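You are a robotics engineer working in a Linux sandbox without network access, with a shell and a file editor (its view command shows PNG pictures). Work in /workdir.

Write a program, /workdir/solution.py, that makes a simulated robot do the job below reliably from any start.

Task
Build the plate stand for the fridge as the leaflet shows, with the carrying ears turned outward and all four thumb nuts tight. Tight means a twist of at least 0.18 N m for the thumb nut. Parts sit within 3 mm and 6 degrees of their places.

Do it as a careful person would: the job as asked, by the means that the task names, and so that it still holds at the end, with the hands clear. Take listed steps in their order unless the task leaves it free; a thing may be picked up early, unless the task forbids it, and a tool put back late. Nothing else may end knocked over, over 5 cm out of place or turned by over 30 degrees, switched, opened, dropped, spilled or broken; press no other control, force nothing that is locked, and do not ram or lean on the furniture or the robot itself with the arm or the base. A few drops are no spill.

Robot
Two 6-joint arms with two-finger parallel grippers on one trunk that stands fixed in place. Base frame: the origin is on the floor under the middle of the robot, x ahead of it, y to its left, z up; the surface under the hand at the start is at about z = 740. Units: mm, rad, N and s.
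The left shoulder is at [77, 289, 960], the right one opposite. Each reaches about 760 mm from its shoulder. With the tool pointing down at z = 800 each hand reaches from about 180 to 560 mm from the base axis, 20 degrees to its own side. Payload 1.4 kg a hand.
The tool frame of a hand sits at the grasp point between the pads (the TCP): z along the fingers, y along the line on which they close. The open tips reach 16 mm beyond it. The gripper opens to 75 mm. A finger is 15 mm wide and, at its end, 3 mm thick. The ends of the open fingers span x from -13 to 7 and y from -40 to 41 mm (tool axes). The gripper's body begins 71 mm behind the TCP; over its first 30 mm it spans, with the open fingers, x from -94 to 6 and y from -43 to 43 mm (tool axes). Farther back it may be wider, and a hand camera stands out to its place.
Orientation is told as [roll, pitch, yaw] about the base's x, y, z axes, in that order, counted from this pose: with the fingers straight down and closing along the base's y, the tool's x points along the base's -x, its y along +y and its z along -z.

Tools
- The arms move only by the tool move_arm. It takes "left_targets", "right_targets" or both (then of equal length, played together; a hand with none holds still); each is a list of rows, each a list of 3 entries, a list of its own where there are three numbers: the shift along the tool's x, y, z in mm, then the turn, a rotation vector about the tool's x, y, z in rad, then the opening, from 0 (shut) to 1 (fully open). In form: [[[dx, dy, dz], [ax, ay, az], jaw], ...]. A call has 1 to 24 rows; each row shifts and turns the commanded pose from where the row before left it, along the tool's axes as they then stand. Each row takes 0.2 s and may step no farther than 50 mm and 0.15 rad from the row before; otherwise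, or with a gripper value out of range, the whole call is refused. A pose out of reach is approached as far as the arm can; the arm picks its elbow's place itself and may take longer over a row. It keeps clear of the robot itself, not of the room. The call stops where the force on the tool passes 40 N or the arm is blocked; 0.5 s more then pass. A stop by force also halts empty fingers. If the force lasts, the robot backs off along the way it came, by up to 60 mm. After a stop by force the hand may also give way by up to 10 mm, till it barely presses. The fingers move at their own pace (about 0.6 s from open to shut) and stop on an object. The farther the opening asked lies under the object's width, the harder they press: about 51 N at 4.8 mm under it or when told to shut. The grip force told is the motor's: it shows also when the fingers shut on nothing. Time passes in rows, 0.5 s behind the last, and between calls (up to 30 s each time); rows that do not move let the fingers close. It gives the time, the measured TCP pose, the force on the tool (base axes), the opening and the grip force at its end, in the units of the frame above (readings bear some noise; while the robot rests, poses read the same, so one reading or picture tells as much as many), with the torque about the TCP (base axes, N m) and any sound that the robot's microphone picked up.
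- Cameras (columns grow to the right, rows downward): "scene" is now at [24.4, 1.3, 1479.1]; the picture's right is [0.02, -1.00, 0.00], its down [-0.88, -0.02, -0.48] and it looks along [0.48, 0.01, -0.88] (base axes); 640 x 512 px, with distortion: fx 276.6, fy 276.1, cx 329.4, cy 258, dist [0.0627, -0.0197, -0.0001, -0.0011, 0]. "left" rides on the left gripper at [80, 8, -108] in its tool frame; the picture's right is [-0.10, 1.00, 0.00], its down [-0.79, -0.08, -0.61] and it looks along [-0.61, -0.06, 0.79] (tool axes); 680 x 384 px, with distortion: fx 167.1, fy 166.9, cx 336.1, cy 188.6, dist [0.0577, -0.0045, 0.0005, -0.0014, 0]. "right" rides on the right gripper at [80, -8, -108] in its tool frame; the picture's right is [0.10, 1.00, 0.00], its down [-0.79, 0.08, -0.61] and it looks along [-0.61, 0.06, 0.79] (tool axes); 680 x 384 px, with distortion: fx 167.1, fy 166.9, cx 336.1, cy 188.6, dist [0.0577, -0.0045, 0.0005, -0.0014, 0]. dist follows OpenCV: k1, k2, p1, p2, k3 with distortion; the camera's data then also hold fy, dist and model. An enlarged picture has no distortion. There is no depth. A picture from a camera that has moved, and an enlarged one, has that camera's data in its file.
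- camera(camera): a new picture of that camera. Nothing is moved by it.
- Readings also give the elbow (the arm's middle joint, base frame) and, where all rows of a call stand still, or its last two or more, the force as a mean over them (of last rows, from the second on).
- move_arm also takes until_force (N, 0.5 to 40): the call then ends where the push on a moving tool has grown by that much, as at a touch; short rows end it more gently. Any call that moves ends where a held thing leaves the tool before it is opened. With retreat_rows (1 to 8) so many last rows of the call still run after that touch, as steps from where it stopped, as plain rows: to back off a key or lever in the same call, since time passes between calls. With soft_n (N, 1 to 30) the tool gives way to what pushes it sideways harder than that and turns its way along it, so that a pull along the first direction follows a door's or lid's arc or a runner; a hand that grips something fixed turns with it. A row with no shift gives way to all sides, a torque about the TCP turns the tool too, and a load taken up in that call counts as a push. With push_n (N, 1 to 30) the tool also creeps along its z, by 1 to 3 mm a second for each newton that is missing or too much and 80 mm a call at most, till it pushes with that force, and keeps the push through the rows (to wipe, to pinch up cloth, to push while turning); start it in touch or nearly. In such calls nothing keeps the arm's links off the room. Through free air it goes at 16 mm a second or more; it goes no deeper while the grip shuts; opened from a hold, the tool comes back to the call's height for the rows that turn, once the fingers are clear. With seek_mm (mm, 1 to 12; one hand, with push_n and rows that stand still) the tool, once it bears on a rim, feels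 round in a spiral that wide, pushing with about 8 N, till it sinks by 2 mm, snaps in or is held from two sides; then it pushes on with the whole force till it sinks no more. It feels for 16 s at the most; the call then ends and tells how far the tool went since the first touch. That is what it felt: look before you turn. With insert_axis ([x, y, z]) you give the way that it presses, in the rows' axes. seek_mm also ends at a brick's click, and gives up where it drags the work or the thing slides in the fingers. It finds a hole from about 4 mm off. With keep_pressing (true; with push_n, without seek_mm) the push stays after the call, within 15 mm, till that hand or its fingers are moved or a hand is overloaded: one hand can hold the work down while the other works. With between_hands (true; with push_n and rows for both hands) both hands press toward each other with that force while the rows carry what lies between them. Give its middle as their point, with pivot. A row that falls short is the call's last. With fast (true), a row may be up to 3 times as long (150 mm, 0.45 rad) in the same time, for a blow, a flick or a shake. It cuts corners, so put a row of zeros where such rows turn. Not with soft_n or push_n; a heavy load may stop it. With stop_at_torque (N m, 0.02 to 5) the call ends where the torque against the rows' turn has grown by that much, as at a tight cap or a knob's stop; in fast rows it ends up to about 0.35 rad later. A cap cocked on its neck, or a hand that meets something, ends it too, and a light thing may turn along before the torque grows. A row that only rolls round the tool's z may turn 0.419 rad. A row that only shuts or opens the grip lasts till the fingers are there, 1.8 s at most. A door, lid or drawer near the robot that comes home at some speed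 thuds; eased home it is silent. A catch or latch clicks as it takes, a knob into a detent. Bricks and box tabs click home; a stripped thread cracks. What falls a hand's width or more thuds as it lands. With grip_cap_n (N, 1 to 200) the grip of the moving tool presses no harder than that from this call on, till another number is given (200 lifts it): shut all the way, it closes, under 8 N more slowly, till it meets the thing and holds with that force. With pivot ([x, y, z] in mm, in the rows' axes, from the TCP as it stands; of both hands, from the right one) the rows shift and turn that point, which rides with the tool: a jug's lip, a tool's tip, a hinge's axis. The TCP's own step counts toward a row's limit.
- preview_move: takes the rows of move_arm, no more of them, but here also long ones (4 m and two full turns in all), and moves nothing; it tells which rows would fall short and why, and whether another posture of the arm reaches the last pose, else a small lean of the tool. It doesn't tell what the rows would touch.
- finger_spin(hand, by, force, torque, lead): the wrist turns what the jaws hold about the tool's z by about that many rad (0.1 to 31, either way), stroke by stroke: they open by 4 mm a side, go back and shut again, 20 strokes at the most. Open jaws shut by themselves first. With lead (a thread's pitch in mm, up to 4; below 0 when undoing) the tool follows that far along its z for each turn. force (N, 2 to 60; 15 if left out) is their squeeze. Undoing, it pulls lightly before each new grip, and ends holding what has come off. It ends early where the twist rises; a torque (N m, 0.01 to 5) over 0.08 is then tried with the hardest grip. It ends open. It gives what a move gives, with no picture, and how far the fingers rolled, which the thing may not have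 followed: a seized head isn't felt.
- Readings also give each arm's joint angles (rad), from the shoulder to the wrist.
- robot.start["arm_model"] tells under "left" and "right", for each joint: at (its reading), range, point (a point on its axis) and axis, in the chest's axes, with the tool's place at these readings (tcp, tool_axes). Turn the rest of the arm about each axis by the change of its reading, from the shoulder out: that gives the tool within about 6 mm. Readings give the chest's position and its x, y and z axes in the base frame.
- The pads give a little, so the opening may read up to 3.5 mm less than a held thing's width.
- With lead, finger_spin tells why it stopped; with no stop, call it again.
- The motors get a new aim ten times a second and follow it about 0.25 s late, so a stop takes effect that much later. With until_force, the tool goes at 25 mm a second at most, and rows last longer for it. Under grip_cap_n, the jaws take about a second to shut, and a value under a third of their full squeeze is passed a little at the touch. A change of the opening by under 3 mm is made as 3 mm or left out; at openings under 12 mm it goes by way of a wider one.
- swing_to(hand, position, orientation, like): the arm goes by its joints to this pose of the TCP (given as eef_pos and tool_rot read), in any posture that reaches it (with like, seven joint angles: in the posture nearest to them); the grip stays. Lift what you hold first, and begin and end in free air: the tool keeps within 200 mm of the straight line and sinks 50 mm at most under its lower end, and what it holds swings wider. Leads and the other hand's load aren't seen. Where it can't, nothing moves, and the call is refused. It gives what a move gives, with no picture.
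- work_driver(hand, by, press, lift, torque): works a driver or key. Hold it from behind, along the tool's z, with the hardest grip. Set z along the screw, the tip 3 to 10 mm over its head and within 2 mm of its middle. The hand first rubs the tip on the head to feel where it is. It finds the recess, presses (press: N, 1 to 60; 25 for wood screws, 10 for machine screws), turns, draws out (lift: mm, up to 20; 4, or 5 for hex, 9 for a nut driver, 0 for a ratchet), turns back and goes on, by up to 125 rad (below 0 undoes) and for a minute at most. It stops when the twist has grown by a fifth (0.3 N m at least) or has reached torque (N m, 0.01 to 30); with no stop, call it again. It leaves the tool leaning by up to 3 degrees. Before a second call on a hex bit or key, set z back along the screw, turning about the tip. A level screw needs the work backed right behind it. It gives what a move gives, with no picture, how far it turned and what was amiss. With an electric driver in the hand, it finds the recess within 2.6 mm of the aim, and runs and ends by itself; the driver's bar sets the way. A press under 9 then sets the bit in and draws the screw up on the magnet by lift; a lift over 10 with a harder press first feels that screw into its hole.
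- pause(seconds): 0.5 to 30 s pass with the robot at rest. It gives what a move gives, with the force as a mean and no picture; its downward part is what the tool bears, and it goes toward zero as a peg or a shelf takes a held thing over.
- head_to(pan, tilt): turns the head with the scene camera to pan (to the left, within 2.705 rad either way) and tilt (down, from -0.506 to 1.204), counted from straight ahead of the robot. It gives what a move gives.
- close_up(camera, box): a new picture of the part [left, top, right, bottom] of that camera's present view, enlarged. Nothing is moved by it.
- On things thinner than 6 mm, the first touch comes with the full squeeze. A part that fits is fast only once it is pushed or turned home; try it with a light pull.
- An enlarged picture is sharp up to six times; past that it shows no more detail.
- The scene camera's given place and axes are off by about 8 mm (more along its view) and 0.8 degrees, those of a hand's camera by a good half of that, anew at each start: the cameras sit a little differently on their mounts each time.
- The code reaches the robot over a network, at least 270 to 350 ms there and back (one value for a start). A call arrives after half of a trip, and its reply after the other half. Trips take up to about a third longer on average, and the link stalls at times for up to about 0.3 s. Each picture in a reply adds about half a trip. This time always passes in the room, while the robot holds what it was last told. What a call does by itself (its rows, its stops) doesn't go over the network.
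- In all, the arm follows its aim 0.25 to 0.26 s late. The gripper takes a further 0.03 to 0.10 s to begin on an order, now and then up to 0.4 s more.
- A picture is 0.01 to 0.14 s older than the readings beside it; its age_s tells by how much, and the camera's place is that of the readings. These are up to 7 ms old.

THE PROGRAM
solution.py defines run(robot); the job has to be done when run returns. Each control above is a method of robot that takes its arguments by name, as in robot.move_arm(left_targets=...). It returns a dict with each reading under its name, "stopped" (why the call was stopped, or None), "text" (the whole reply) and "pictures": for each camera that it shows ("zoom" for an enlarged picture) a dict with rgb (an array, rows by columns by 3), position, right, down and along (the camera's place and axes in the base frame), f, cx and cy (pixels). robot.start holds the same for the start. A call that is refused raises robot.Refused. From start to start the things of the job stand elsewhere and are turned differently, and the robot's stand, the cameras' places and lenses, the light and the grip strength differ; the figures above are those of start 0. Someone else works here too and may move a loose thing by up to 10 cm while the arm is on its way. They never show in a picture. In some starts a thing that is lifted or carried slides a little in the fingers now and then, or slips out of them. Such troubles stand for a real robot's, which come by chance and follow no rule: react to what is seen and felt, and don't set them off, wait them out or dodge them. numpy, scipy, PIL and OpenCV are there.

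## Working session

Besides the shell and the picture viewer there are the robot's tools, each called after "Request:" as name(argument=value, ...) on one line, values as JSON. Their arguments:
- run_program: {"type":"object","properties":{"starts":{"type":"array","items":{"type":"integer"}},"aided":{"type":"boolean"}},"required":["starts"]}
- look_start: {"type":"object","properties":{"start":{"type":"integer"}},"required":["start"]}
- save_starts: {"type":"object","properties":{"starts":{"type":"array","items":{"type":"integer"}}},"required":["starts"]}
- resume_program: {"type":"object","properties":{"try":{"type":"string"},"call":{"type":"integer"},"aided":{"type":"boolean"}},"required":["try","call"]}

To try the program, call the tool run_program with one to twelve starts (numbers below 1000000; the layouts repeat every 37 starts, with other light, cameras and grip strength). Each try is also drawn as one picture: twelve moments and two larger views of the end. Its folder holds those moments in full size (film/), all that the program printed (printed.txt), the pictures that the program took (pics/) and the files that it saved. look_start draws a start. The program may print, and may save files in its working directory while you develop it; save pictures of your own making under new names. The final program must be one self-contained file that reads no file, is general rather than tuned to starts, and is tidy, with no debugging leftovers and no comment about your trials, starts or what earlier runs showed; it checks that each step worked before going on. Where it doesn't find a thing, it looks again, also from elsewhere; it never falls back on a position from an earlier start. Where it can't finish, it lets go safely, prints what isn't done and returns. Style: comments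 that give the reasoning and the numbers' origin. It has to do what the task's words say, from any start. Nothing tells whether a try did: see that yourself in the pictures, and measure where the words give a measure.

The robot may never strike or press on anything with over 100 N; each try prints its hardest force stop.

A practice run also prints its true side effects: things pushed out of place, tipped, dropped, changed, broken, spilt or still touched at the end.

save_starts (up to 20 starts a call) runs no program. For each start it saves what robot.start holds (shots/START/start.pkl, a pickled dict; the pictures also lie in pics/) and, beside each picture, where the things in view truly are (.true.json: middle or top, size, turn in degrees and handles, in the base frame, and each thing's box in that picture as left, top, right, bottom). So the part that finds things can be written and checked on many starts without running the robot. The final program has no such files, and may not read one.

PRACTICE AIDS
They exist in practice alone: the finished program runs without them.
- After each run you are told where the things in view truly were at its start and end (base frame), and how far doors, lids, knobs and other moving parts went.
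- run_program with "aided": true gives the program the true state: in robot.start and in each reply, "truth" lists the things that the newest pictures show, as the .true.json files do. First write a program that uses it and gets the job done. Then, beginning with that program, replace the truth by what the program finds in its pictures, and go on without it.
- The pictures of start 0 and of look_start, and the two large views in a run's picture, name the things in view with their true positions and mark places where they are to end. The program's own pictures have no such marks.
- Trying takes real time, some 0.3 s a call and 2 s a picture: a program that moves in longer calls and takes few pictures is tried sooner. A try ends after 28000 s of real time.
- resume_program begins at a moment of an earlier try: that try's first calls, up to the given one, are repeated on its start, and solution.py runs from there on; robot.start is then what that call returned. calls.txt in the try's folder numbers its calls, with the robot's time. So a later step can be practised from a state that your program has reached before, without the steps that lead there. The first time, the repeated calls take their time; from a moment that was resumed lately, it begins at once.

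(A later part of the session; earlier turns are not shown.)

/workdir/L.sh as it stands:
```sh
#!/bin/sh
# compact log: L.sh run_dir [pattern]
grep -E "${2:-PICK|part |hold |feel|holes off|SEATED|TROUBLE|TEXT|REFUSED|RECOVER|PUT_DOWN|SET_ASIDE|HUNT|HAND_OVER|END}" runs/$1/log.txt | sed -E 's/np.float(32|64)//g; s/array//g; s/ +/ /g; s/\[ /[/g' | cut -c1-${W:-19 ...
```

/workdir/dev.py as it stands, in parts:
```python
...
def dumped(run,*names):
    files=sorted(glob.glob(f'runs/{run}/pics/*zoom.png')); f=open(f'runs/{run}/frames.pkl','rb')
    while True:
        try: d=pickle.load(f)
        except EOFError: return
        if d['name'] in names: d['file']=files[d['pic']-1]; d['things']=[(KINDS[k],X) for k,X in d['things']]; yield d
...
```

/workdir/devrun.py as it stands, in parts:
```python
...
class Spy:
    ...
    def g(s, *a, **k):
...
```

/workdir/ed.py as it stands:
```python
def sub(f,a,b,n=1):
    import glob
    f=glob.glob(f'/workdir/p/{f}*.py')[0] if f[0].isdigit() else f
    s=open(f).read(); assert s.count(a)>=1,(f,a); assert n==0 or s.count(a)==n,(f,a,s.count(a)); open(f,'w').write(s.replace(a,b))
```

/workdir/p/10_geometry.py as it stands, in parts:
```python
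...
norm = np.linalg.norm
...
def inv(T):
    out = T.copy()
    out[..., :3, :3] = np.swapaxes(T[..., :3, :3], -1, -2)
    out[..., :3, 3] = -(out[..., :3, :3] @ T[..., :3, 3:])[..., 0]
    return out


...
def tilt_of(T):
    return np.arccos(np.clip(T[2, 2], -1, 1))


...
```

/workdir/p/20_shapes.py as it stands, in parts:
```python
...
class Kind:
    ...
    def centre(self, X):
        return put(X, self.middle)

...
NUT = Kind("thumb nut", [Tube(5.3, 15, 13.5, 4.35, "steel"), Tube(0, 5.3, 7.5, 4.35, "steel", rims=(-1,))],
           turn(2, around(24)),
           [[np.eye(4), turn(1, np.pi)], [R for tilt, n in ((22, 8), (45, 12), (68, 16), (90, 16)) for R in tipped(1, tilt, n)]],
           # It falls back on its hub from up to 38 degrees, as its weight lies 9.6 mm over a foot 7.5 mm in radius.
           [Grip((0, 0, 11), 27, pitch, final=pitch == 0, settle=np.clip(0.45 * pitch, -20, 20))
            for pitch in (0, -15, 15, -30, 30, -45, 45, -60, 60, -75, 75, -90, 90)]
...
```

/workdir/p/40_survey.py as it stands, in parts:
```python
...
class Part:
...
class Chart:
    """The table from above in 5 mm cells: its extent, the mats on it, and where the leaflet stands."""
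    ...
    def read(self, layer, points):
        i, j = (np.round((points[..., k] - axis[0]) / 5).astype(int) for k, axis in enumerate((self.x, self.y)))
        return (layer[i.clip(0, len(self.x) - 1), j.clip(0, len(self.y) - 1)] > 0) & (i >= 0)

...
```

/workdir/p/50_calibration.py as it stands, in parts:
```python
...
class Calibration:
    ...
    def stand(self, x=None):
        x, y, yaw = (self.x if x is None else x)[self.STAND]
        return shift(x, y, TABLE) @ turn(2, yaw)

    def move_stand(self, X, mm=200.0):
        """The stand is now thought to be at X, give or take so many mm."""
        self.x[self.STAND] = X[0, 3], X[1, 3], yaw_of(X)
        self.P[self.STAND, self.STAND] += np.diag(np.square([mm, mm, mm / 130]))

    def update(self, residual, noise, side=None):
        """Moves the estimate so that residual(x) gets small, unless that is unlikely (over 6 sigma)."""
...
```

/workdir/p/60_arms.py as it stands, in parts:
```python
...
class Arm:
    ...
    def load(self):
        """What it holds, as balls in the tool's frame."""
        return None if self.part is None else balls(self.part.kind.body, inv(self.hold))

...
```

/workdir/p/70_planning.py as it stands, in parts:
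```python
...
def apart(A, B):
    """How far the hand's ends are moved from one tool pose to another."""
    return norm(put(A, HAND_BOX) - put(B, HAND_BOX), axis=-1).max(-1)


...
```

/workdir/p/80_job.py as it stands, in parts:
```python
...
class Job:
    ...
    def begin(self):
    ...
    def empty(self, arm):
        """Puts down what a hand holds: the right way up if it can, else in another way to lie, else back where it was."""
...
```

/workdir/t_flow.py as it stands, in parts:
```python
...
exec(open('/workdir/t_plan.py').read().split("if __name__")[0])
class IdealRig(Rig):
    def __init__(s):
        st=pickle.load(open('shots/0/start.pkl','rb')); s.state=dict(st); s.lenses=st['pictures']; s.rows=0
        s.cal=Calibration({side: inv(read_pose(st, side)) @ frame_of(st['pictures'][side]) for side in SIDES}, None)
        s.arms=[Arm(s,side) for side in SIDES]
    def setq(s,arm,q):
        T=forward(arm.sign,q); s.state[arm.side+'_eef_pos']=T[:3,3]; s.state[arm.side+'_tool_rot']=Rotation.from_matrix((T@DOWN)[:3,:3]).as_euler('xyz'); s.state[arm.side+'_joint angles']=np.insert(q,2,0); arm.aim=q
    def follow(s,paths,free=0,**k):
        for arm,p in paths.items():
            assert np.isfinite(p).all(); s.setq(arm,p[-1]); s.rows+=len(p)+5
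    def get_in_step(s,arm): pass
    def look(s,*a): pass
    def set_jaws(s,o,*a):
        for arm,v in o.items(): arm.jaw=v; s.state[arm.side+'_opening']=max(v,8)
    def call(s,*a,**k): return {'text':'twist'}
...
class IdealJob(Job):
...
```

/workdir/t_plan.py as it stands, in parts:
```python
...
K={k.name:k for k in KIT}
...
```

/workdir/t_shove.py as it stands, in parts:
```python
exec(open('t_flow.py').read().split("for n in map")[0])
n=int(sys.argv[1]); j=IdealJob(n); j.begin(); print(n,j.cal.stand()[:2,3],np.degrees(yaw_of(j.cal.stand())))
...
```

```bash
cd /workdir; export OMP_NUM_THREADS=1
python - <<'E'
exec(open('ed.py').read())
sub('t_flow.py','class IdealRig(Rig):','''def load(n):
    ch,B,parts=pickle.load(open(f'lay/{n}.pkl','rb')); chart=Chart.__new__(Chart); chart.__dict__.update(ch)
    return B,[Part(K[k],X,g) for k,X,g in parts],chart
class IdealRig(Rig):''')
E
(timeout 400 python t_flow.py 36 2 > tmp/fa.txt 2>&1 &
timeout 400 python t_flow.py 31 11 > tmp/fb.txt 2>&1 ; wait); cat tmp/fa.txt tmp/fb.txt
```

```text
A thumb nut is tight, with a twist of 1.00 N m or more.
A thumb nut is tight, with a twist of 1.00 N m or more.
A thumb nut is tight, with a twist of 1.00 N m or more.
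A thumb nut is tight, with a twist of 1.00 N m or more.
36 t120 rows5025  vp32 vp33 riR14 shR27v60 shR25v12 shR60v12 shR75v36 baL0x0 baL11x20 loR15 loR14 loR40 loR50 baL11x0 baL25lx0 eaL0 eaR54 thR0[1.2] thR0[1.1] thR14>(480,0,740) thL0[0.8] thR75>(275,65,915) thL0[1.2]
A thumb nut is tight, with a twist of 1.00 N m or more.
A thumb nut is tight, with a twist of 1.00 N m or more.
A thumb nut is tight, with a twist of 1.00 N m or more.
A thumb nut is tight, with a twist of 1.00 N m or more.
2 t96 rows5116  vp40 vp30 riL0 shR24v12 shR59 shR59 shR59v12 baL0x0 baL0x0 loR14 loR14 loL50 loR50 baL0x0 baL0lx0 eaL0 eaL19l thR0[1.1] thR0[1.2] thR0>(460,0,740) thL0[0.2] thR44>(300,-120,748) thL0[1.1]
A thumb nut is tight, with a twist of 1.00 N m or more.
A thumb nut is tight, with a twist of 1.00 N m or more.
A thumb nut is tight, with a twist of 1.00 N m or more.
A thumb nut is tight, with a twist of 1.00 N m or more.
31 t127 rows5251  vp39 vp38 riR0 shR25v12 shR25v12 shR50v36 shR49v36 baL0x0 baL11x20 loR15 loR14 loR40 loR40 baL0x0 baL90x65 HO(331,59,1015) look eaL25 eaL24>(480,200,740) eaL19 thR0[1.1] thR0[1.2] thR14>(480,0,740) thL0[0.7] thR45>(480,0,740) thL0[1.1]
A thumb nut is tight, with a twist of 1.00 N m or more.
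A thumb nut is tight, with a twist of 1.00 N m or more.
A thumb nut is tight, with a twist of 1.00 N m or more.
A thumb nut is tight, with a twist of 1.00 N m or more.
11 t102 rows5034  vp27 vp29 riL0 shR25v12 shR25v12 shR59 shL42>(480,200,740) shL25v12 baL0x0 baL0x0 loR14 loR15 loR40 loR49 baL0x0 baL11x0 eaL0 eaL0>(500,120,740) eaL40 thR0[1.2] thR0[1.0] thL0[0.2] thL0[1.1]
```

```bash
cd /workdir; sed -n 260,621p p/70_planning.py
```

```text
class Choice:
    """For one arm and each grip of a kind: the least cost, and the tool's poses that go with it."""

    def __init__(self, cost, **poses):
        """The arguments have a first axis of alternatives; the best of them is kept."""
        best, grips = cost.argmin(0), np.arange(cost.shape[1])
        self.cost = cost[best, grips]
        self.poses = {name: value[best, grips] for name, value in poses.items()}

    def __getitem__(self, g):
        return {name: value[g] for name, value in self.poses.items()}


def takes(room, arm, part, grips, letting_go=False, tried=()):
    """How an arm can take a resting part by each of the grips, or let go of one that it has put there.

    The more tool poses have been `tried` for a look, the more one like the last is preferred.
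    """
    X = np.repeat((part.X @ part.kind.same)[:, None], len(grips), 1)
    # Only on the table is there room for a part to right itself.
    settles = tilt_of(part.X) < 0.1 and part.centre[2] < TABLE + 50
    T = X @ np.array([(grip.release @ grip.held if settles else grip.held) if letting_go else grip.pose for grip in grips])
    cost, before = np.full(T.shape[:2], np.inf), T.copy()
    lifted = arm.slack(arm.solve(shift(z=LIFT) @ T)) > SLACK
    for span in {grip.span for grip in grips}:
        which = lifted & (T[..., 2, 2] < 0.1) & [grip.span == span for grip in grips]
        cost[which], before[which] = room.access(arm, T[which], span)
    # Rails and pegs on the mats show as clutter; a fingertip shouldn't land on any.
    for g, grip in enumerate(grips):
        tips = put(T[:, g], [(x, y * (grip.span / 2 + d), TIP) for x in (-6, 6) for y in (1, -1) for d in (2, 9)])
        cost[:, g] += 3 * (room.chart.read(room.chart.clutter, tips) & (tips[..., 2] < TABLE + 2 * MAT)).mean(1)
        # One that lands on the table or a mat too soon keeps the other from getting down beside the part.
        cost[:, g] += ((room.chart.height(tips) - tips[..., 2]).max(1).clip(1) - 1) ** 2 / 6 + grip.cost * (not letting_go)
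    cost += 3 * behind_plate(arm, before, part.centre) + room.reluctance(T)
    if tried:
        cost += 1.5 * len(tried) ** 2 * ramp(apart(T, tried[-1]), 10, 40)
    return Choice(cost, part=X, tool=T, before=before)


def board_shown(room, arm, T, stand):
    """The share of the board's rim that a hand's camera has in view when the tool is at T."""
    rim = put(stand, [(x, y, BOARD_TOP) for x in np.linspace(-135, 135, 10) for y in (-75, 75)])
    camera = T @ arm.rig.cal.mounts[arm.side]
    local = put(inv(camera), rim)
    return np.mean((abs(local[:, :2]) < local[:, 2:]).all(1) & ~hidden(camera[:3, 3], rim, room.things, -0.5))


def fits(room, arm, kind, stand, place, grips):
    """How an arm can bring a part to its place in the stand. `room` has the stand in it.

    Besides the poses it tells how high over its place the part is clear of all, and from what
    height it has to slide down the rod by itself because the hand can go no lower.
    """
    upright = kind.same[kind.same[:, 2, 2] > 0]
    X = np.repeat((stand @ place @ upright)[:, None], len(grips), 1)
    T = X @ np.array([grip.held for grip in grips])
    cost, before, (clear, drop) = np.full(T.shape[:2], np.inf), T.copy(), np.zeros((2, *T.shape[:2]))
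    top = ROD_TOP - place[2, 3]
    lifts = np.r_[np.arange(0, top, 12), top + 10, top + MARGIN + 6]
    for g, grip in enumerate(grips):
        twin = next(k for k, other in enumerate(grips) if other.final == grip.final and (other.held == grip.held).all())
        if twin < g:
            for table in (cost, T, before, clear, drop):
                table[:, g] = table[:, twin]
        if twin < g or not grip.final:
            continue
        q = arm.solve(np.array([shift(z=lift) for lift in lifts])[:, None] @ T[:, g])
        reach = arm.slack(q)
        turns = np.flatnonzero(reach[len(lifts) // 2 if kind is RING else -2] > SLACK)
        if kind is NUT:  # the wrist has to roll a quarter turn on from there
            rolled = [arm.slack(arm.solve(T[turns, g] @ turn(2, roll))) for roll in (0.5, 1.0, 1.6)]
            turns = turns[np.min(rolled, axis=0) > SLACK]
        if not len(turns):
            continue
        gaps = room.clearance(arm, q[:, turns].reshape(-1, 6), grip.width + 8).reshape(len(lifts), -1)
        for k, s in enumerate(turns):
            free = np.flatnonzero(gaps[:, k] > -99)
            high = free[-1] if len(free) else 0
            blocked = np.flatnonzero(gaps[:high + 1, k] < (0.5 if kind in (RING, NUT, EAR) else 3))
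            low = blocked[-1] + 1 if len(blocked) else 0
            # Only a sleeve may slide, once it is well on its rod, and less far than would make it thud.
            if low == 0 or (kind in (SHORT, LONG) and low <= high and lifts[low] <= min(top - 25, 75)):
                clear[s, g], drop[s, g] = lifts[high], lifts[low]
                cost[s, g] = (lifts[low] / 40) ** 2 + 2 * ramp(reach[low:high + 1, s].min(), 0.25, 0) ** 2 \
                    + (max(8 - gaps[low + 1:high + 1, k].min(initial=8), 0) / 3) ** 2
        if kind is not NUT:  # which the hand leaves the way it came
            possible = np.flatnonzero(np.isfinite(cost[:, g]))
            T[possible, g, 2, 3] += drop[possible, g]
            leave, before[possible, g] = room.access(arm, T[possible, g], grip.width, spare=4)
            cost[possible, g] += 0.3 * leave
        if kind is EAR:  # from some sides, the bars hide all of the board
            for s in np.flatnonzero(np.isfinite(cost[:, g])):
                cost[s, g] += 3 * ramp(board_shown(room, arm, shift(z=top) @ T[s, g], stand), 0.35, 0.05)
    return Choice(cost + room.reluctance(X @ np.array([grip.held for grip in grips])), part=X, tool=T, before=before, clear=clear, drop=drop)


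def rolling(arm, X, start, end, step, sink=0.0):
    """Postures that turn a hand clockwise about a nut at X, from one angle to another, as it sinks by so many mm."""
    shares = eased(abs(end - start) / step)
    path = arm.solve(np.array([shift(z=-s * sink) @ X @ turn(2, -start - s * (end - start)) @ NUT.grips[0].held for s in shares]))
    if np.isnan(path).any():
        raise Trouble(f"the {arm.side} hand can't turn the nut")
    return path


def stroke(arm, X):
    """The clockwise angles between which a hand can turn about a nut at X, 3 rad at most and as far from its limits as can be."""
    angles = np.arange(-3.2, 3.21, 0.1)
    q = arm.solve(X @ turn(2, -angles) @ NUT.grips[0].held)
    here = abs(angles).argmin()
    room = np.where(own_gap(arm.frames(np.nan_to_num(q))) > 0, arm.slack(q), -1)
    ends = [(i, j) for i in range(here + 1) for j in range(here + 1, min(i + 31, len(angles)))]
    i, j = max(ends, key=lambda e: (e[1] - e[0]) * ramp(room[e[0]:e[1] + 1].min(), 0, 0.12) + room[e[0]:e[1] + 1].min())
    return angles[i], angles[j]


def on_level_ground(chart, points):
    """For rows of points: 0 if all lie on the bare table, MAT if all on a clear piece of mat, else NaN."""
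    table = morph(chart.table & (1 - chart.mats), cv2.MORPH_ERODE, 5, 5)
    mat = morph(chart.mats & (1 - chart.clutter), cv2.MORPH_ERODE, 7, 7)
    return np.where(chart.read(table, points).all(-1), 0, np.where(chart.read(mat, points).all(-1), MAT, np.nan))


def spots(room, kind, count):
    """Roomy, level places where a part can be put down the right way up, well spread over the table."""
    yaws = around(1) if kind.round else around(12)[:12 // len(kind.same)]
    X = np.array([shift(x, y, TABLE) @ turn(2, yaw) for x in range(220, 560, 20) for y in range(-480, 500, 20) for yaw in yaws])
    core = balls(kind.body, np.eye(4))
    X[:, 2, 3] += on_level_ground(room.chart, put(X, np.vstack([core[:, :3], kind.corners[::3]])))
    X = X[np.isfinite(X[:, 2, 3])]
    gap = room.ball_gap(put_balls(X, core), floor=False)
    X, gap = X[gap > 20], gap[gap > 20]
    # Near the middle both arms reach it.
    appeal, out = np.minimum(gap, 70) - 0.15 * norm(X[:, :2, 3] - (380, 0), axis=1), []
    while len(out) < count and (appeal > -np.inf).any():
        out.append(Part(kind, X[appeal.argmax()]))
        away = norm(put(X, kind.holes) - put(out[-1].X, kind.holes), axis=-1).max(-1)
        appeal = np.where(away < 50, -np.inf, appeal - 30 * ramp(away, 200, 50))
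    return out


class Onward:
    """What it costs to bring a part from a hand to any of its open places, for each arm and grip."""

    STOP = 3.0  # for putting it down and taking it anew
    HAND_OVER = 9.0  # for passing it to the other hand in the air
    EASY = 4.0  # a way that costs less than this is taken without looking further

    def __init__(self, room, arms, kind, stand, places):
        self.room, self.arms, self.kind, self.stops = room, arms, kind, None
        self.cost = {arm: np.min([fits(room, arm, kind, stand, place, kind.grips).cost for place in places], axis=0) for arm in arms}

    def allow_stops(self, more):
        """Lets it be put down on the way, twice at most, or handed over; `stops` gets the places with the cost from there."""
        if self.stops is None:
            places = more + spots(self.room, self.kind, 10)
            down, up = ([{arm: takes(self.room, arm, place, self.kind.grips, letting_go).cost for arm in self.arms}
                         for place in places] for letting_go in (True, False))
            for _ in range(2):
                rest = [self.STOP + min((take[arm] + self.cost[arm]).min() for arm in self.arms) for take in up]
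                self.cost = {arm: np.min([cost, *(d[arm] + r for d, r in zip(down, rest))], axis=0) for arm, cost in self.cost.items()}
            self.stops = [(place, r) for place, r in zip(places, rest) if np.isfinite(r)]
            self.in_one_hand = self.cost
            self.cost = {arm: np.minimum(self.cost[arm], self.HAND_OVER + self.cost[arm.rig.other(arm)].min()) for arm in self.arms}

    def add_stops(self, holder, grip):
        """Looks among many more spots for a few on which a hand can put the part down as it holds it."""
        places = (place for place in spots(self.room, self.kind, 80) if np.isfinite(takes(self.room, holder, place, [grip], True).cost[0]))
        for place in itertools.islice(places, 4):
            rest = min((takes(self.room, arm, place, self.kind.grips).cost + self.in_one_hand[arm]).min() for arm in self.arms)
            self.stops.append((place, self.STOP + rest))


def meeting(chart, things, giver, onward):
    """Where in the air one hand can pass its part to the other, for which each grip costs `onward`.

    Tells the part's pose there, the taking grip, and the taker's pose in the part's frame.
    """
    taker, kind = giver.rig.other(giver), giver.part.kind
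    turns = np.tile(np.eye(4), (1500, 1, 1))
    turns[:, :3, :3] = Rotation.random(len(turns), random_state=0).as_matrix()
    X = np.concatenate([shift(x, y, z) @ turns @ shift(*-kind.middle) for x in (330, 430) for y in (-70, 0, 70) for z in (1010, 1090)])

    def reach(arm, T):
        return np.minimum(arm.slack(arm.solve(T)), arm.slack(arm.solve(T @ shift(z=-BACK))))

    ease = reach(giver, X @ giver.hold)
    X, ease, options = X[ease > 0.12], ease[ease > 0.12], []
    for g in onward.argsort()[:24]:
        grip = kind.grips[g]
        for hold in kind.same @ grip.pose:
            # Each hand has to be clear of the other, with the open one anywhere on its way in or out.
            gap = min(hand_gap(put(inv(a) @ b @ shift(z=-back), hand_points(wide + 10, True)), narrow).min() for back in (0, 12, 30)
                      for a, b, narrow, wide in ((giver.hold, hold, giver.grip.width, grip.width), (hold, giver.hold, grip.width, giver.grip.width)))
            if gap > 4 and np.isfinite(onward[g]):
                both = np.minimum(ease, reach(taker, X @ hold))
                options += [(onward[g] + grip.cost + 3 * ramp(gap, 12, 4) + 4 * ramp(both[k], 0.5, 0), X[k], grip, hold)
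                            for k in np.argsort(-both)[:8] if both[k] > 0.12]
    for _, pose, grip, hold in sorted(options, key=lambda option: option[0])[:200]:
        qa, qb = (arm.solve(pose @ h @ np.array([np.eye(4), shift(z=-BACK)])) for arm, h in ((giver, giver.hold), (taker, hold)))
        room = Room(chart, things)
        if min(room.clearance(giver, qa, FULL, giver.load).min(), room.clearance(taker, qb, FULL).min()) > MARGIN + 5 \
                and Room(chart, [], giver, qa[0]).clearance(taker, qb, grip.width + 10).min() > 2:
            return pose, grip, hold
    raise Trouble(f"the {kind.name} can't be passed from hand to hand")


def can_take(room, arms, part):
    return any(np.isfinite(takes(room, arm, part, part.kind.grips).cost).any() for arm in arms)


def shove_aims(room, arms, part):
    """Level pushes after which a part could be taken, the most promising first: where, which way, how far, and its pose then."""
    chart, kind, core, aims = room.chart, part.kind, balls(*part.thing), []
    # One that only leans on something will come to lie flat.
    flat = upright(part.X) if tilt_of(part.X) < 0.9 else part.X
    ways = turn(2, around(18))[:, :3, 0]
    pushes = list(itertools.product(ways, (35, 70, 110), [np.zeros(3)]))
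    if kind is BAR:
        # A finger would slide along it, unless it pushes nearly across it, or on its end.
        ends = np.outer((1, -1), flat[:3, 0])
        pushes = [*itertools.product(ways[abs(ways @ ends[0]) < 0.45], (35, 70, 110), [np.zeros(3), *100 * ends]),
                  *itertools.product(ends, (70, 110, 150, 190), [np.zeros(3)])]
    for way, length, lever in pushes:
        moves = np.array([shift(*s * way) for s in np.linspace(10, length, 8)])
        if lever.any():
            # Pushed near one end, a bar swings about a point halfway to the other.
            pivot = part.centre - 0.65 * lever
            moves = shift(*pivot) @ turn(2, np.arctan(np.cross(lever / 100, moves[:, :3, 3])[:, 2] / 165)) @ shift(*-pivot)
        swept = put_balls(moves, core)
        # It may slide or roll on for some way, and has to stay on the table.
        ahead = put(moves[-1], [part.centre, part.centre + lever]) + 25 * way
        if room.ball_gap(swept, floor=False).min() > 3 and chart.on_table(ahead).all():
            floor = chart.height(swept[-1]).max()
            X = kind.resting(moves[-1] @ flat, put(moves[-1], part.centre), floor)
            cost = min(takes(room, arm, Part(kind, X), kind.grips).cost.min() for arm in arms)
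            cost += length / 25 + max(0, floor - kind.bottom(part.X)) + 30 * chart.read(chart.clutter, swept).mean()
            aims.append((cost, part.centre + lever, way, length, X))
    return [aim[1:] for aim in sorted(aims, key=lambda aim: aim[0]) if np.isfinite(aim[0])]


def shove_plan(room, arms, part):
    """How nearly shut fingers can push or rake a part to where it can be taken; `room` doesn't have the part in it.

    Tells the arm, its tool's poses from before to after, and the part's pose then; None if there is no way.
    """
    core = balls(*part.thing)
    circle = np.column_stack([np.cos(around(12)), np.sin(around(12)), np.zeros(12)])
    leans = [np.eye(4)] + [twist(np.r_[0, 0, 0, lean * axis]) for lean in (0.25, 0.45, 0.55, 0.65, 0.8, 0.95) for axis in circle]
    attitudes = np.array([lean @ yaw @ DOWN for lean in leans for yaw in turn(2, around(12))])
    for (point, way, length, X), back in itertools.product(shove_aims(room, arms, part)[:25], (16, 8, 28)):
        behind = point - np.arange(part.kind.size + 4)[:, None] * way
        rim = behind[(norm((behind[:, None] - core[:, :3])[..., :2], axis=2) < core[:, 3] + 2).any(1)][-1]
        tips = rim + np.linspace(-back, length - 4, 6)[:, None] * way
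        tips[:, 2] = room.chart.height(tips[:, None] + 9 * circle).max(1) + 4
        T, best = np.array([shift(*tip) @ attitudes @ shift(z=-TIP) for tip in tips]), (np.inf, None)
        # On their way down, the fingers may already nudge it on a little.
        at_start = Room(room.chart, [*room.things, (part.kind.body, shift(*12 * way) @ part.X)])
        for arm in arms:
            free = T[:, room.clearance(arm, arm.solve(T).reshape(-1, 6), SHOVE_GAP, dig=9).reshape(len(T), -1).min(0) > 2]
            if free.size:
                (start, before), (end, after) = at_start.access(arm, free[0], SHOVE_GAP, 0), room.access(arm, free[-1], SHOVE_GAP, 0)
                # A finger's broad side pushes best, and an upright one doesn't ride up on the part.
                cost = start + end + room.reluctance(free[0]) - 2 * abs(free[0, :, :3, 1] @ way) + 3 * free[0, :, 2, 2]
                k = cost.argmin()
                if cost[k] < best[0]:
                    best = cost[k], (arm, [before[k], *free[:, k], after[k]], X)
        if best[1]:
            return best[1]
    return None


def viewpoints(room, arm, target, distance):
    """Free postures from which a hand's camera has the target 17 degrees off the fingers' way,
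    which is clear of them, and the tool's poses in these."""
    eye = arm.rig.cal.mounts[arm.side][:3, 3] + distance * np.array([-np.sin(0.3), 0, np.cos(0.3)])
    T = shift(*target) @ np.array([turn(2, yaw) @ turn(1, -pitch) @ turn(2, roll) @ DOWN @ shift(*-eye)
                                   for yaw in around(18) for pitch in (0, 0.3, 0.6, 0.9) for roll in (0, 0.8, -0.8)])
    q = arm.solve(T)
    free = (arm.slack(q) > 0.15) & (T[:, 0, 3] > 205) & (room.clearance(arm, q, FULL) > MARGIN + 10)
    return q[free], T[free]


def overreach(arms, X):
    """For stands at X: how far the worst rod's end lies beyond where a hand can turn a nut, fingers straight down."""
    rods, radii, beyond = put(X, [(*rod, 0) for rod in RODS]), np.arange(320.0, 420.0), []
    for arm in arms:
        shoulder = np.array([60, 300 * arm.sign, 0])
        T = np.array([shift(*shoulder) @ shift(r, 0, TABLE + ROD_TOP + 5) for r in radii]) @ NUT.grips[0].held
        beyond.append(norm((rods - shoulder)[..., :2], axis=-1) - radii[arm.slack(arm.solve(T)) > 0.05].max(initial=320))
    return np.min(beyond, axis=0).max(-1)


def stand_goals(chart, parts, arms, here):
    """Better places for the stand, on the bare table: the best first, each with the parts in its way."""
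    X = np.array([shift(x, y, TABLE) @ turn(2, yaw_of(here) + yaw) for x in range(280, 440, 10)
                  for y in range(-140, 150, 10) for yaw in np.radians(np.arange(-100, 101, 10))])
    rim = np.array([(x, y, 0) for x in np.linspace(-135, 135, 10) for y in np.linspace(-75, 75, 6)])
    X = X[(on_level_ground(chart, put(X, rim)) == 0) & (overreach(arms, X) < overreach(arms, here) - 15)]
    gaps = np.full((len(X), len(parts) + 1), 99.0)
    for k, part in enumerate(parts):
        core = balls(*part.thing)
        gaps[:, k] = (norm(np.maximum(abs(put(inv(X), core[:, :3])[..., :2]) - (135, 75), 0), axis=-1) - core[:, 3]).min(1)
    far, near = overreach(arms, X), put(X, [(*rod, 0) for rod in RODS])[..., 0].min(1)
    cost = (np.maximum(far + 40, 0) / 40) ** 2 + 10 * (far > 0) + (np.maximum(260 - near, 0) / 20) ** 2 \
        + (ramp(gaps, 60, 8) ** 2 + 4 * (gaps < 8)).sum(1)
    while np.isfinite(cost).any():
        best = cost.argmin()
        yield X[best], [part for part, gap in zip(parts, gaps[best]) if gap < 8]
        cost[norm(put(X, rim[[0, -1]]) - put(X[best], rim[[0, -1]]), axis=-1).max(-1) < 35] = np.inf


def carried(here, goal, lift, shares):
    """The stand's poses, lifted, on the way to the goal."""
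    yaw = yaw_of(inv(here) @ goal)
    return np.array([shift(*(s * (goal - here)[:3, 3] + lift * UP)) @ here @ turn(2, s * yaw) for s in shares])


def carry_plan(chart, loose, group, arms, here, goal):
    """How both hands, on two rods that lie diagonally, carry the stand `group` to the goal: the lift,
    and for each arm its tool's poses in the stand's frame (holding, before, after). None if they can't."""
    room, core = Room(chart, loose), np.vstack([balls(body, Y) for body, Y in group])
    filled = max(put(Y, body[0].corners)[:, 2].max() for body, Y in group)
    grips = [(turn(2, yaw) @ Grip((0, 0, z), 8, pitch).pose, (pitch / 60) ** 2 + z / 100) for yaw in around(24)
             for z in (ROD_TOP - 45, ROD_TOP - 9) if z > filled + 6 for pitch in (0, 20, 35, 50, 65)]
    # Low over the table, else over the flat parts, else over the standing sleeves.
    lift = next((h for h in (18, 45, 100) if room.ball_gap(put_balls(carried(here, goal, h, np.linspace(0, 1, 19)), core)).min() > 12), None)
    if lift is None or not grips:
        return None
    way = np.array([here, *carried(here, goal, lift, np.linspace(0, 1, 7)), goal])
    rooms = [Room(chart, loose + [(body, X @ Y) for body, Y in group]) for X in (here, goal)]

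    def best_holds(arm, rod):
        G, cost = shift(*rod) @ np.array([G for G, _ in grips]), np.array([c for _, c in grips])
        q = arm.solve(way[:, None] @ G)
        reach = arm.slack(q).min(0)
        cost = cost + 3 * ramp(reach, 0.3, 0) ** 2
        keep = [k for k in cost.argsort() if reach[k] > 0.08][:40]
        G, cost, q = G[keep], cost[keep], q[:, keep]
        cost[room.clearance(arm, q.reshape(-1, 6), 8).reshape(q.shape[:2]).min(0) < MARGIN] = np.inf
        (start, before), (end, after) = (r.access(arm, X @ G, 8) for r, X in zip(rooms, (here, goal)))
        cost += 0.3 * (start + end)
        keep = np.isfinite(cost)
        poses = np.stack([G, inv(here) @ before, inv(goal) @ after], 1)
        return cost[keep], np.concatenate([q, arm.solve(np.array([before, after]))])[:, keep], poses[keep]

    best = np.inf, None
    for rod, opposite in zip(RODS, RODS[::-1]):
        (cost_a, qa, poses_a), (cost_b, qb, poses_b) = best_holds(arms[0], rod), best_holds(arms[1], opposite)
        if len(cost_a) and len(cost_b):
            # All along the way, and while either hand comes or goes with the other one holding on.
            last = len(way) - 1
            pairs = [(k, k) for k in range(len(way))] + [(0, -2), (-2, 0), (last, -1), (-1, last)]
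            gap = np.min([arms_gap(arms, (qa[i, :, None], qb[j, None])) for i, j in pairs], axis=0)
            cost = np.where(gap > 25, cost_a[:, None] + cost_b + 2 * ramp(gap, 70, 25), np.inf)
            i, j = np.unravel_index(cost.argmin(), cost.shape)
            if cost[i, j] < best[0]:
                best = cost[i, j], (lift, dict(zip(arms, (poses_a[i], poses_b[j]))))
    return best[1]
```

```bash
cd /workdir; export OMP_NUM_THREADS=1
W=200 ./L.sh 031_start36 "TROUBLE|PICK|TEXT|PUT_DOWN|RECOVER|END|hold" | awk -F'[][ ]' '$2>590' | cut -c1-220 | head -30
cat > t_empty.py <<'E'
import sys; sys.argv=sys.argv[:1]
exec(open('/workdir/t_flow.py').read())
real=st('031_start36',610)
d=[d for d in dumped('031_start36','hold') if d['call']>=615][0]
j=IdealJob(36); j.chart=real.chart; j.seated=real.seated; j.cal.move_stand(real.cal.stand()); 
j.parts=list(real.parts); print([(p.kind.name,p.centre.round(),int(np.degrees(tilt_of(p.X)))) for p in j.parts], j.chart.sides)
j.begin()
X=d['things'][0][1]; print(d['call'],X[:3,3],np.degrees(tilt_of(X)))
part=min(j.parts,key=lambda p:norm(p.centre-NUT.centre(X))); j.parts.remove(part)
arm=j.arms[1]; hold=inv(X)@d['tool']; grip=min(NUT.grips,key=lambda g:min(apart(S@g.held,hold) for S in NUT.same))
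arm.part,arm.grip,arm.hold=part,grip,hold; arm.jaw=0; j.rig.state['right_opening']=grip.width
t0=time.time()
j.empty(arm); print(j.txt,time.time()-t0, np.degrees(tilt_of(j.parts[-1].X)))
E
timeout 300 python t_empty.py
```

```text
[593 t1596] PICK right thumb nut [478.25 -66.96 752.54]
[596 t1615] TROUBLE in see_part the thumb nut isn't where it was [0.01 0.01 0.1 0.04 0.05 0.03]
[596 t1615] RECOVER
[603 t1660] TEXT SHOVE thumb nut [323.89 -105.83 751.43]
[610 t1708] TEXT SHOVED True [332.82 -115.5 760.96]
[610 t1708] PICK right thumb nut [332.82 -115.5 760.96]
[621 t1752] hold right 25.1 good 0.73 n 197 vs grip [-0.47 -0.15 -0.73 0. -1.12 -0.01] 
[621 t1752] PUT_DOWN
[623 t1774] TEXT move_arm time: 1774.3 | left_eef_pos: [328.9, 399.4, 1174.7] | left_contact_force: [0.7, -0.5, -0.1] | left_wrist_torque: [0.01, 0.04, 0.01] | left_opening: 38.2 | left_gripper_force:
[623 t1774] TROUBLE in travel a move was stopped: stopped in row 13 (right hand): the arm was blocked (forearm on something outside); the commanded pose is now the measured one [0.72 0.72 0.73 0.72 0.
[623 t1774] RECOVER
[628 t1779] PUT_DOWN
[628 t1779] TROUBLE in put_down there is no place to put the thumb nut down []
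[628 t1779] RECOVER
[631 t1779] PUT_DOWN
[631 t1779] TROUBLE in put_down there is no place to put the thumb nut down []
[631 t1779] RECOVER
[634 t1779] PUT_DOWN
[634 t1779] TROUBLE in put_down there is no place to put the thumb nut down []
[634 t1779] RECOVER
[637 t1779] PUT_DOWN
[637 t1779] TROUBLE in put_down there is no place to put the thumb nut down []
[637 t1779] RECOVER
[640 t1779] PUT_DOWN
[640 t1779] TROUBLE in put_down there is no place to put the thumb nut down []
[640 t1779] TROUBLE GIVE UP there is no place to put the thumb nut down
[640 t1779] RECOVER
[643 t1779] PUT_DOWN
[643 t1779] TROUBLE in put_down there is no place to put the thumb nut down []
[643 t1779] END cpu 1010 266 pics
[('thumb nut', array([ 333., -115.,  761.]), 68)] [-525.  670.]
621 [ 327.82 -110.88  768.21] 46.18880880824015
>(460,-5,745) 0.8434963226318359 45.0
```

```bash
cd /workdir; for r in runs/031_*; do echo $r $(grep -E "STOCK done|END" $r/log.txt | tr '\n' ' ') $(grep -m1 STATE $r/log.txt) surveys $(grep -c "\] *survey" $r/log.txt) closer $(grep -c CLOSER $r/log.txt) stand $(grep -c " stand " $r/log.txt) hold $(grep -c " hold " $r/log.txt) part $(grep -c " part " $r/log.txt); done; grep STATE runs/031_start33/log.txt | awk '{printf "%s:%s ", $1,$NF}'; cat p/30_vision.py
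```

```text
runs/031_start26 [25 t71] STOCK done [755 t2043] END cpu 483 294 pics [29 t76] STATE saved; cpu 38 surveys 14 closer 0 stand 89 hold 65 part 28
runs/031_start27 [25 t85] STOCK done [861 t2593] END cpu 846 338 pics [29 t90] STATE saved; cpu 58 surveys 20 closer 29 stand 88 hold 69 part 27
runs/031_start28 [27 t78] STOCK done [808 t2412] END cpu 1006 309 pics [31 t84] STATE saved; cpu 32 surveys 14 closer 4 stand 88 hold 66 part 35
runs/031_start29 [25 t70] STOCK done [850 t2440] END cpu 1011 324 pics [29 t75] STATE saved; cpu 38 surveys 13 closer 9 stand 101 hold 77 part 24
runs/031_start30 [25 t73] STOCK done [803 t2215] END cpu 567 312 pics [29 t80] STATE saved; cpu 40 surveys 12 closer 1 stand 97 hold 79 part 28
runs/031_start31 [32 t126] STOCK done [360 t1978] END cpu 2130 147 pics [36 t132] STATE saved; cpu 113 surveys 21 closer 21 stand 32 hold 18 part 7
runs/031_start32 [25 t76] STOCK done [599 t1632] END cpu 1029 245 pics [29 t81] STATE saved; cpu 50 surveys 14 closer 0 stand 81 hold 57 part 20
runs/031_start33 [26 t81] STOCK done [736 t2209] END cpu 749 282 pics [30 t86] STATE saved; cpu 44 surveys 10 closer 0 stand 87 hold 66 part 30
runs/031_start34 [26 t73] STOCK done [726 t1937] END cpu 543 283 pics [30 t78] STATE saved; cpu 34 surveys 7 closer 0 stand 98 hold 75 part 22
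runs/031_start35 [25 t72] STOCK done [725 t2042] END cpu 612 277 pics [29 t77] STATE saved; cpu 43 surveys 10 closer 2 stand 87 hold 63 part 25
runs/031_start36 [30 t90] STOCK done [643 t1779] END cpu 1010 266 pics [34 t97] STATE saved; cpu 45 surveys 13 closer 4 stand 85 hold 59 part 23
runs/031_start95 [42 t150] STOCK done [772 t2197] END cpu 681 292 pics [47 t161] STATE saved; cpu 64 surveys 9 closer 4 stand 89 hold 74 part 27
[30:44 [72:70 [97:84 [121:100 [142:131 [165:141 [193:164 [216:177 [239:198 [261:214 [283:228 [304:238 [333:283 [356:292 [380:305 [407:340 [434:417 [491:433 [543:455 [562:534 [575:551 [633:573 [647:650 [662:663 [675:677 # ------------------------------------------------------------------------------------ vision

def log_colours(rgb):
    """Per pixel: log red/green, log green/blue, log brightness. Light only shifts these."""
    L = np.log(cv2.GaussianBlur(rgb.astype(np.float32), (0, 0), 1.0) + 4)
    return np.dstack([L[..., 0] - L[..., 1], L[..., 1] - L[..., 2], L.mean(2)])


def table_colour(rgb):
    """The colour of the table, the largest orange thing in view; it serves as white balance."""
    F = log_colours(rgb)
    return np.median(F[(F[..., 0] > 0.12) & (F[..., 1] > 0.18)], axis=0)


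def ramp(value, zero, one):
    return np.clip((value - zero) / (one - zero), 0, 1).astype(np.float32)


def local_mean(values, weights, radius):
    """For each pixel, the weighted mean over so many pixels round it; 0 where there is no weight."""
    total, weight = (cv2.GaussianBlur(cv2.resize(m, None, fx=1 / 8, fy=1 / 8, interpolation=cv2.INTER_AREA), (0, 0), radius / 8)
                     for m in (weights * values, weights))
    return cv2.resize(total / (weight + 0.03), values.shape[::-1])


def frame_of(picture):
    u, _, v = np.linalg.svd(np.column_stack([picture[k] for k in ("right", "down", "along")]))
    T = shift(*picture["position"])
    T[:3, :3] = u @ v
    return T


def mosaic(tiles):
    """One picture from enlarged ones of the same camera, all of the same scale, left to right."""
    corners = np.round([(tiles[0]["cx"] - t["cx"], tiles[0]["cy"] - t["cy"]) for t in tiles])
    whole = dict(tiles[0], rgb=np.zeros((len(tiles[0]["rgb"]), int(corners[-1, 0]) + tiles[-1]["rgb"].shape[1], 3), np.uint8))
    for tile, (x, _) in zip(tiles, corners):
        k = whole["f"] / tile["f"]
        M = np.array([[k, 0, whole["cx"] - k * tile["cx"]], [0, k, whole["cy"] - k * tile["cy"]]])
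        moved = cv2.warpAffine(tile["rgb"], M, whole["rgb"].shape[1::-1], flags=cv2.INTER_CUBIC, borderMode=cv2.BORDER_REPLICATE)
        whole["rgb"][:, int(x) + 8 * (x > 0):] = moved[:, int(x) + 8 * (x > 0):]
    return whole


class Fit:
    """A fitted pose X, the share of its outline that lies on edges, and what the picture says
    about it: `info` is the inverse covariance of a small twist of `frame`."""

    def __init__(self, X, pixels=np.empty((0, 2)), on_edge=np.empty(0), info=None, frame=None):
        self.X, self.pixels, self.on_edge, self.info, self.frame = X, pixels, on_edge, info, frame
        self.count, self.good, self.colour = len(pixels), on_edge.sum() / max(len(pixels), 1), 0.0

    @property
    def explained(self):
        """The length of outline on edges less that off them, in cells of 8 pixels, so that no edge counts twice."""
        on, off = (len(np.unique(self.pixels[which] // 8, axis=0)) for which in (self.on_edge > 0.3, self.on_edge <= 0.3))
        return on - off


class View:
    """An undistorted picture with the camera's pose, and all that is measured in it."""

    # Brightness and two colour differences: pine on the table differs in colour only.
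    MIX = np.array([[0.33, 0.34, 0.33], [1.6, -1.6, 0], [0.6, 0.6, -1.2]], np.float32)

    def __init__(self, picture, camera, white, screens=()):
        self.rgb, self.camera, self.screens = picture["rgb"], camera, list(screens)
        self.f, self.c = picture["f"], np.array([picture["cx"], picture["cy"]])
        self.size = np.array(self.rgb.shape[1::-1])
        # The root evens out edge strength between light and dark things.
        soft = cv2.GaussianBlur(self.rgb.astype(np.float32), (0, 0), 0.8)
        self.image = 20 * np.sqrt(soft + 8) @ self.MIX.T
        self.slopes = [cv2.Sobel(self.image, -1, d, 1 - d, scale=1 / 8) for d in (1, 0)]
        self.noise = max(1.0, np.median(norm(np.dstack(self.slopes)[::4, ::4], axis=2)))
        self.free = np.ones(self.rgb.shape[:2], np.float32)
        for body, X in self.screens:
            self.free[self.silhouette(body, X, 2)] = 0
        self.colours = self.classify(white)
        self.strength = None

    def classify(self, white):
        """How much each pixel looks like each material (0 to 1). The limits lie half way
        between the materials' measured colours, counted from that of the table."""
        red, yellow, light = np.moveaxis(log_colours(self.rgb) - white, 2, 0)
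        wood = ramp(red, -0.14, -0.08) * ramp(yellow, -0.18, -0.10) * ramp(red, 0.2, 0.12)
        if wood.mean() > 0.05:
            light = light - np.clip(np.median(light[wood > 0.5]), -0.3, 0.3)
        # The light falls off across the table by as much as white differs from the mats.
        lighting = local_mean(light, wood * ramp(yellow, 0.10, 0.03) * self.free, 96)
        green = ramp(red, -0.40, -0.52)
        grey = ramp(yellow, -0.12, -0.20) * (1 - green)
        # Steel is only 0.05 to 0.1 warmer than the mats, so it is counted from the coldest large grey
        # thing in view, and then from that thing's colour round about.
        warmth = cv2.GaussianBlur(red + yellow, (0, 0), 1.5)
        dull = (grey * self.free > 0.9) & (light < 0) & (light > -1.3)
        warmth -= np.clip(np.percentile(warmth[dull], 25), -0.7, -0.55) if dull.mean() > 0.03 else -0.62
        warmth -= local_mean(warmth, np.float32(dull & (abs(warmth) < 0.04)), 24)
        maps = dict(wood=wood, green=green, grey=grey, pine=wood * ramp(yellow, 0.03, 0.10),
                    steel=grey * ramp(warmth, 0.02, 0.045),
                    white=grey * ramp(light - lighting, -0.14, 0.12), black=ramp(light, -0.7, -1.0) * (1 - green))
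        return {name: m * self.free for name, m in maps.items()}

    def move(self, change):
        """Takes the camera, and the hand that it rides on, to be elsewhere."""
        self.camera, self.screens = change @ self.camera, [(body, change @ X) for body, X in self.screens]

    def pixels(self, points):
        local = put(inv(self.camera), points)
        return self.c + self.f * local[..., :2] / np.maximum(local[..., 2:], 1.0)

    def ground(self, pixels, height):
        """Where the rays through the pixels meet the level plane at that height."""
        rays = np.insert((np.asarray(pixels) - self.c) / self.f, 2, 1, axis=-1) @ self.camera[:3, :3].T
        return self.camera[:3, 3] + rays * (height - self.camera[2, 3]) / np.minimum(rays[..., 2:], -1e-3)

    def scale(self, point):
        """Pixels per mm at a point."""
        return self.f / max(put(inv(self.camera), point)[2], 20.0)

    def inside(self, pixels, rim=4):
        return ((pixels >= rim) & (pixels < self.size - 1 - rim)).all(-1)

    def read(self, image, pixels):
        u = np.clip(np.round(pixels), 0, self.size - 1).astype(int)
        return image[u[..., 1], u[..., 0]]

    def silhouette(self, body, X, grow=0):
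        mask = np.zeros(self.rgb.shape[:2], np.uint8)
        for solid in body:
            u = np.clip(self.pixels(put(X, solid.corners)), -5000, 5000)
            if body is RING.body:
                for rim in np.split(u, 2):
                    cv2.polylines(mask, [np.int32(rim)], True, 1, 1 + int(16 * self.scale(X[:3, 3])))
            else:
                cv2.fillConvexPoly(mask, cv2.convexHull(np.int32(np.round(u))), 1)
        return cv2.dilate(mask, np.ones((2 * grow + 1,) * 2)) > 0

    def hidden(self, points, things, grow):
        return hidden(self.camera[:3, 3], points, things, grow)

    def overlapping(self, things, point, radius):
        """The things that come within `radius` mm of the line of sight to a point."""
        eye = self.camera[:3, 3]
        return [(body, X) for body, X in things
                if any((norm(np.cross(put(X, s.corners.mean(0)) - eye, unit(point - eye)))
                        < radius + norm(np.ptp(s.corners, axis=0)) / 2) for s in body)]

    def outline(self, things, others=(), gap=5):
        """Visible edge points of things [(body, pose)], `gap` pixels apart: where they are, their
        pixels, and the edge's normals in the picture."""
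        points, tangents = [], []
        for body, X in things:
            eye = put(inv(X), self.camera[:3, 3])
            step = gap / self.scale(put(X, body[0].corners.mean(0)))
            P, T = map(np.vstack, zip(*[e for solid in body for e in solid.edges(eye, step)]))
            points.append(put(X, P))
            tangents.append(T @ X[:3, :3].T)
        P, T = np.vstack(points), np.vstack(tangents)
        keep = self.inside(self.pixels(P))
        P, T = P[keep], T[keep]
        keep = ~self.hidden(P, things, -0.15) & ~self.hidden(P, [*self.screens, *others], 0.8)
        P, T = P[keep], T[keep]
        u = self.pixels(P)
        t = self.pixels(P + 0.01 * T) - u
        return P, u, t[:, ::-1] * [1, -1] / (norm(t, axis=1, keepdims=True) + 1e-12)

    def seek(self, u, n, width):
        """The offset along each normal to the likeliest edge, and a weight for it."""
        steps = np.arange(-width - 2, width + 3)
        profile = 0
        for aside in (-2, 0, 2):
            grid = np.float32(u[:, None] + steps[:, None] * n[:, None] + aside * (n[:, ::-1] * [1, -1])[:, None])
            profile = profile + cv2.remap(self.image, grid, None, cv2.INTER_LINEAR, borderMode=cv2.BORDER_REPLICATE)
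        slope = norm(profile[:, 2:] - profile[:, :-2], axis=2) / 6
        mid, steps = slope[:, 1:-1], steps[2:-2]
        peak = (mid >= slope[:, :-2]) & (mid > slope[:, 2:])
        j = (np.sqrt(mid) * peak * np.exp(-0.5 * (steps / (0.8 * width)) ** 2)).argmax(1)
        i = np.arange(len(u))
        a, b, c = slope[i, j], slope[i, j + 1], slope[i, j + 2]
        offset = steps[j] + peak[i, j] * 0.5 * (a - c) / np.minimum(a - 2 * b + c, -1e-6)
        return offset, peak[i, j] * ramp(b / self.noise, 0.7, 3)

    def fit(self, parts, X, sigma, prior=None, axes=np.eye(4), others=(), widths=(6, 4, 3, 2, 2)):
        """Moves X till the outline of the rigid group `parts` [(body, pose in X)] lies on edges.

        `sigma` is how far it is expected from `prior`: three shifts and three turns along `axes`.
        """
        prior = X if prior is None else prior
        frame = axes.copy()
        frame[:3, 3] = put(prior @ parts[0][1], parts[0][0][0].corners.mean(0))
        stiff = np.diag(1 / np.square(sigma))
        for width in widths:
            P, u, n = self.outline([(body, X @ Y) for body, Y in parts], others)
            if len(P) < 12:
                return Fit(X)
            offset, weight = self.seek(u, n, width)
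            Q = put(inv(self.camera), P)
            pull = self.f / Q[:, 2:] * np.column_stack([n, -(n * Q[:, :2] / Q[:, 2:]).sum(1)])
            pull = pull @ self.camera[:3, :3].T @ frame[:3, :3]
            J = np.hstack([pull, np.cross(put(inv(frame), P), pull)])
            gone, x = untwist(inv(frame) @ X @ inv(prior) @ frame), np.zeros(6)
            for noise in np.array([0.6, 0.45, 0.3]) * width:
                w = weight / (1 + ((offset - J @ x) / noise) ** 2) ** 2 / max(noise, 1) ** 2
                info = J.T @ (J * w[:, None])
                x = np.linalg.solve(info + stiff, J.T @ (w * offset) - stiff @ gone)
            X = frame @ twist(x) @ inv(frame) @ X
        near = max(0.8, 0.3 * self.scale(frame[:3, 3]))  # bevels move an edge by some 0.3 mm
        return Fit(X, u, (abs(offset - J @ x) < near) * ramp(weight, 0.15, 0.55), info, frame)

    def paint(self, things, others=()):
        """Pixels that the things' spots fall on, by colour."""
        solids = [([solid], X) for body, X in things for solid in body]
        out = {}
        for i, ((solid,), X) in enumerate(solids):
            if solid.colour:
                P = put(X, solid.spots[::1 + len(solid.spots) // 40])
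                rest = [s for j, s in enumerate(solids) if j != i and s[0][0].colour != solid.colour]
                u = self.pixels(P[~self.hidden(P, [*rest, *self.screens, *others], 1.5)])
                out.setdefault(solid.colour, []).extend(u[self.inside(u)])
        return {colour: np.array(u) for colour, u in out.items() if u}

    def coloured(self, things, others=()):
        """The share of the things' area that has the right colour, by the worst of their colours."""
        shares = [self.read(self.colours[c], u).mean() for c, u in self.paint(things, others).items() if len(u) > 2]
        return min(shares, default=0.0)

    def slide(self, things, reach, seed=None):
        """The shift in pixels, up to `reach`, at which outline and colours match best, and how well.

        With a seed, only shifts count at which the things cover that pixel.
        """
        if self.strength is None:
            gx, gy = (cv2.GaussianBlur(g, (0, 0), 0.8) for g in self.slopes)
            M = np.array([norm(gx * np.cos(a) + gy * np.sin(a), axis=2) for a in around(16)[:8]])
            M = np.sqrt(np.minimum(M / 10, 1)) * self.free
            self.strength = [cv2.GaussianBlur(np.float32(m), (0, 0), 1.0) for m in (M - 0.7 * M.mean(0)).clip(0) * 2]

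        def mean_crop(images, pixels):
            total = np.zeros((2 * reach + 1,) * 2, np.float32)
            for image, (x, y) in zip(images, (np.round(pixels).astype(int) - reach).tolist()):
                crop = image[max(y, 0):y + 2 * reach + 1, max(x, 0):x + 2 * reach + 1]
                total[max(-y, 0):max(-y, 0) + crop.shape[0], max(-x, 0):max(-x, 0) + crop.shape[1]] += crop
            return total / len(pixels)

        _, u, n = self.outline(things, gap=7)
        if len(u) < 12:
            return 0.0, np.zeros(2)
        bins = np.round(np.arctan2(n[:, 1], n[:, 0]) * 8 / np.pi).astype(int) % 8
        score = mean_crop([self.strength[k] for k in bins], u)
        if seed is not None:
            score += cv2.fillConvexPoly(np.zeros_like(score), cv2.convexHull(np.int32(np.round(seed - u)) + reach), 1) - 1
        paint = self.paint(things)
        for colour, u in paint.items():
            score += 0.5 / len(paint) * mean_crop(itertools.repeat(self.colours[colour]), u)
        y, x = np.unravel_index(score.argmax(), score.shape)
        return score[y, x], np.array([x, y]) - reach

    def match(self, kind, guesses, reach, sigma, others=(), extra=(), seed=None):
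        """The best fit of a resting part, from guesses that may be `reach` mm off sideways."""
        parts = [(kind.body, np.eye(4)), *extra]
        others = self.overlapping(others, kind.centre(guesses[0]), kind.size + reach)
        tried = []
        for X in guesses:
            centre = kind.centre(X)
            score, step = self.slide([(body, X @ Y) for body, Y in parts], int(min(reach * self.scale(centre), 150)), seed)
            tried.append((score, shift(*(self.ground(self.pixels(centre) + step, centre[2]) - centre)) @ X))
        # The larger the thing, the farther its ends lie off when its middle is right.
        widths = [w for w in (12, 10, 8, 6) if w < 0.13 * kind.size * self.scale(centre)] + [4, 3, 2, 2]
        fits = [self.fit(parts, X, sigma, others=others, widths=widths) for _, X in sorted(tried, key=lambda t: -t[0])[:4]]
        for fit in fits:
            fit.colour = self.coloured([(body, fit.X @ Y) for body, Y in parts], others)
        return max(fits, key=lambda fit: fit.good + 0.5 * fit.colour)
```

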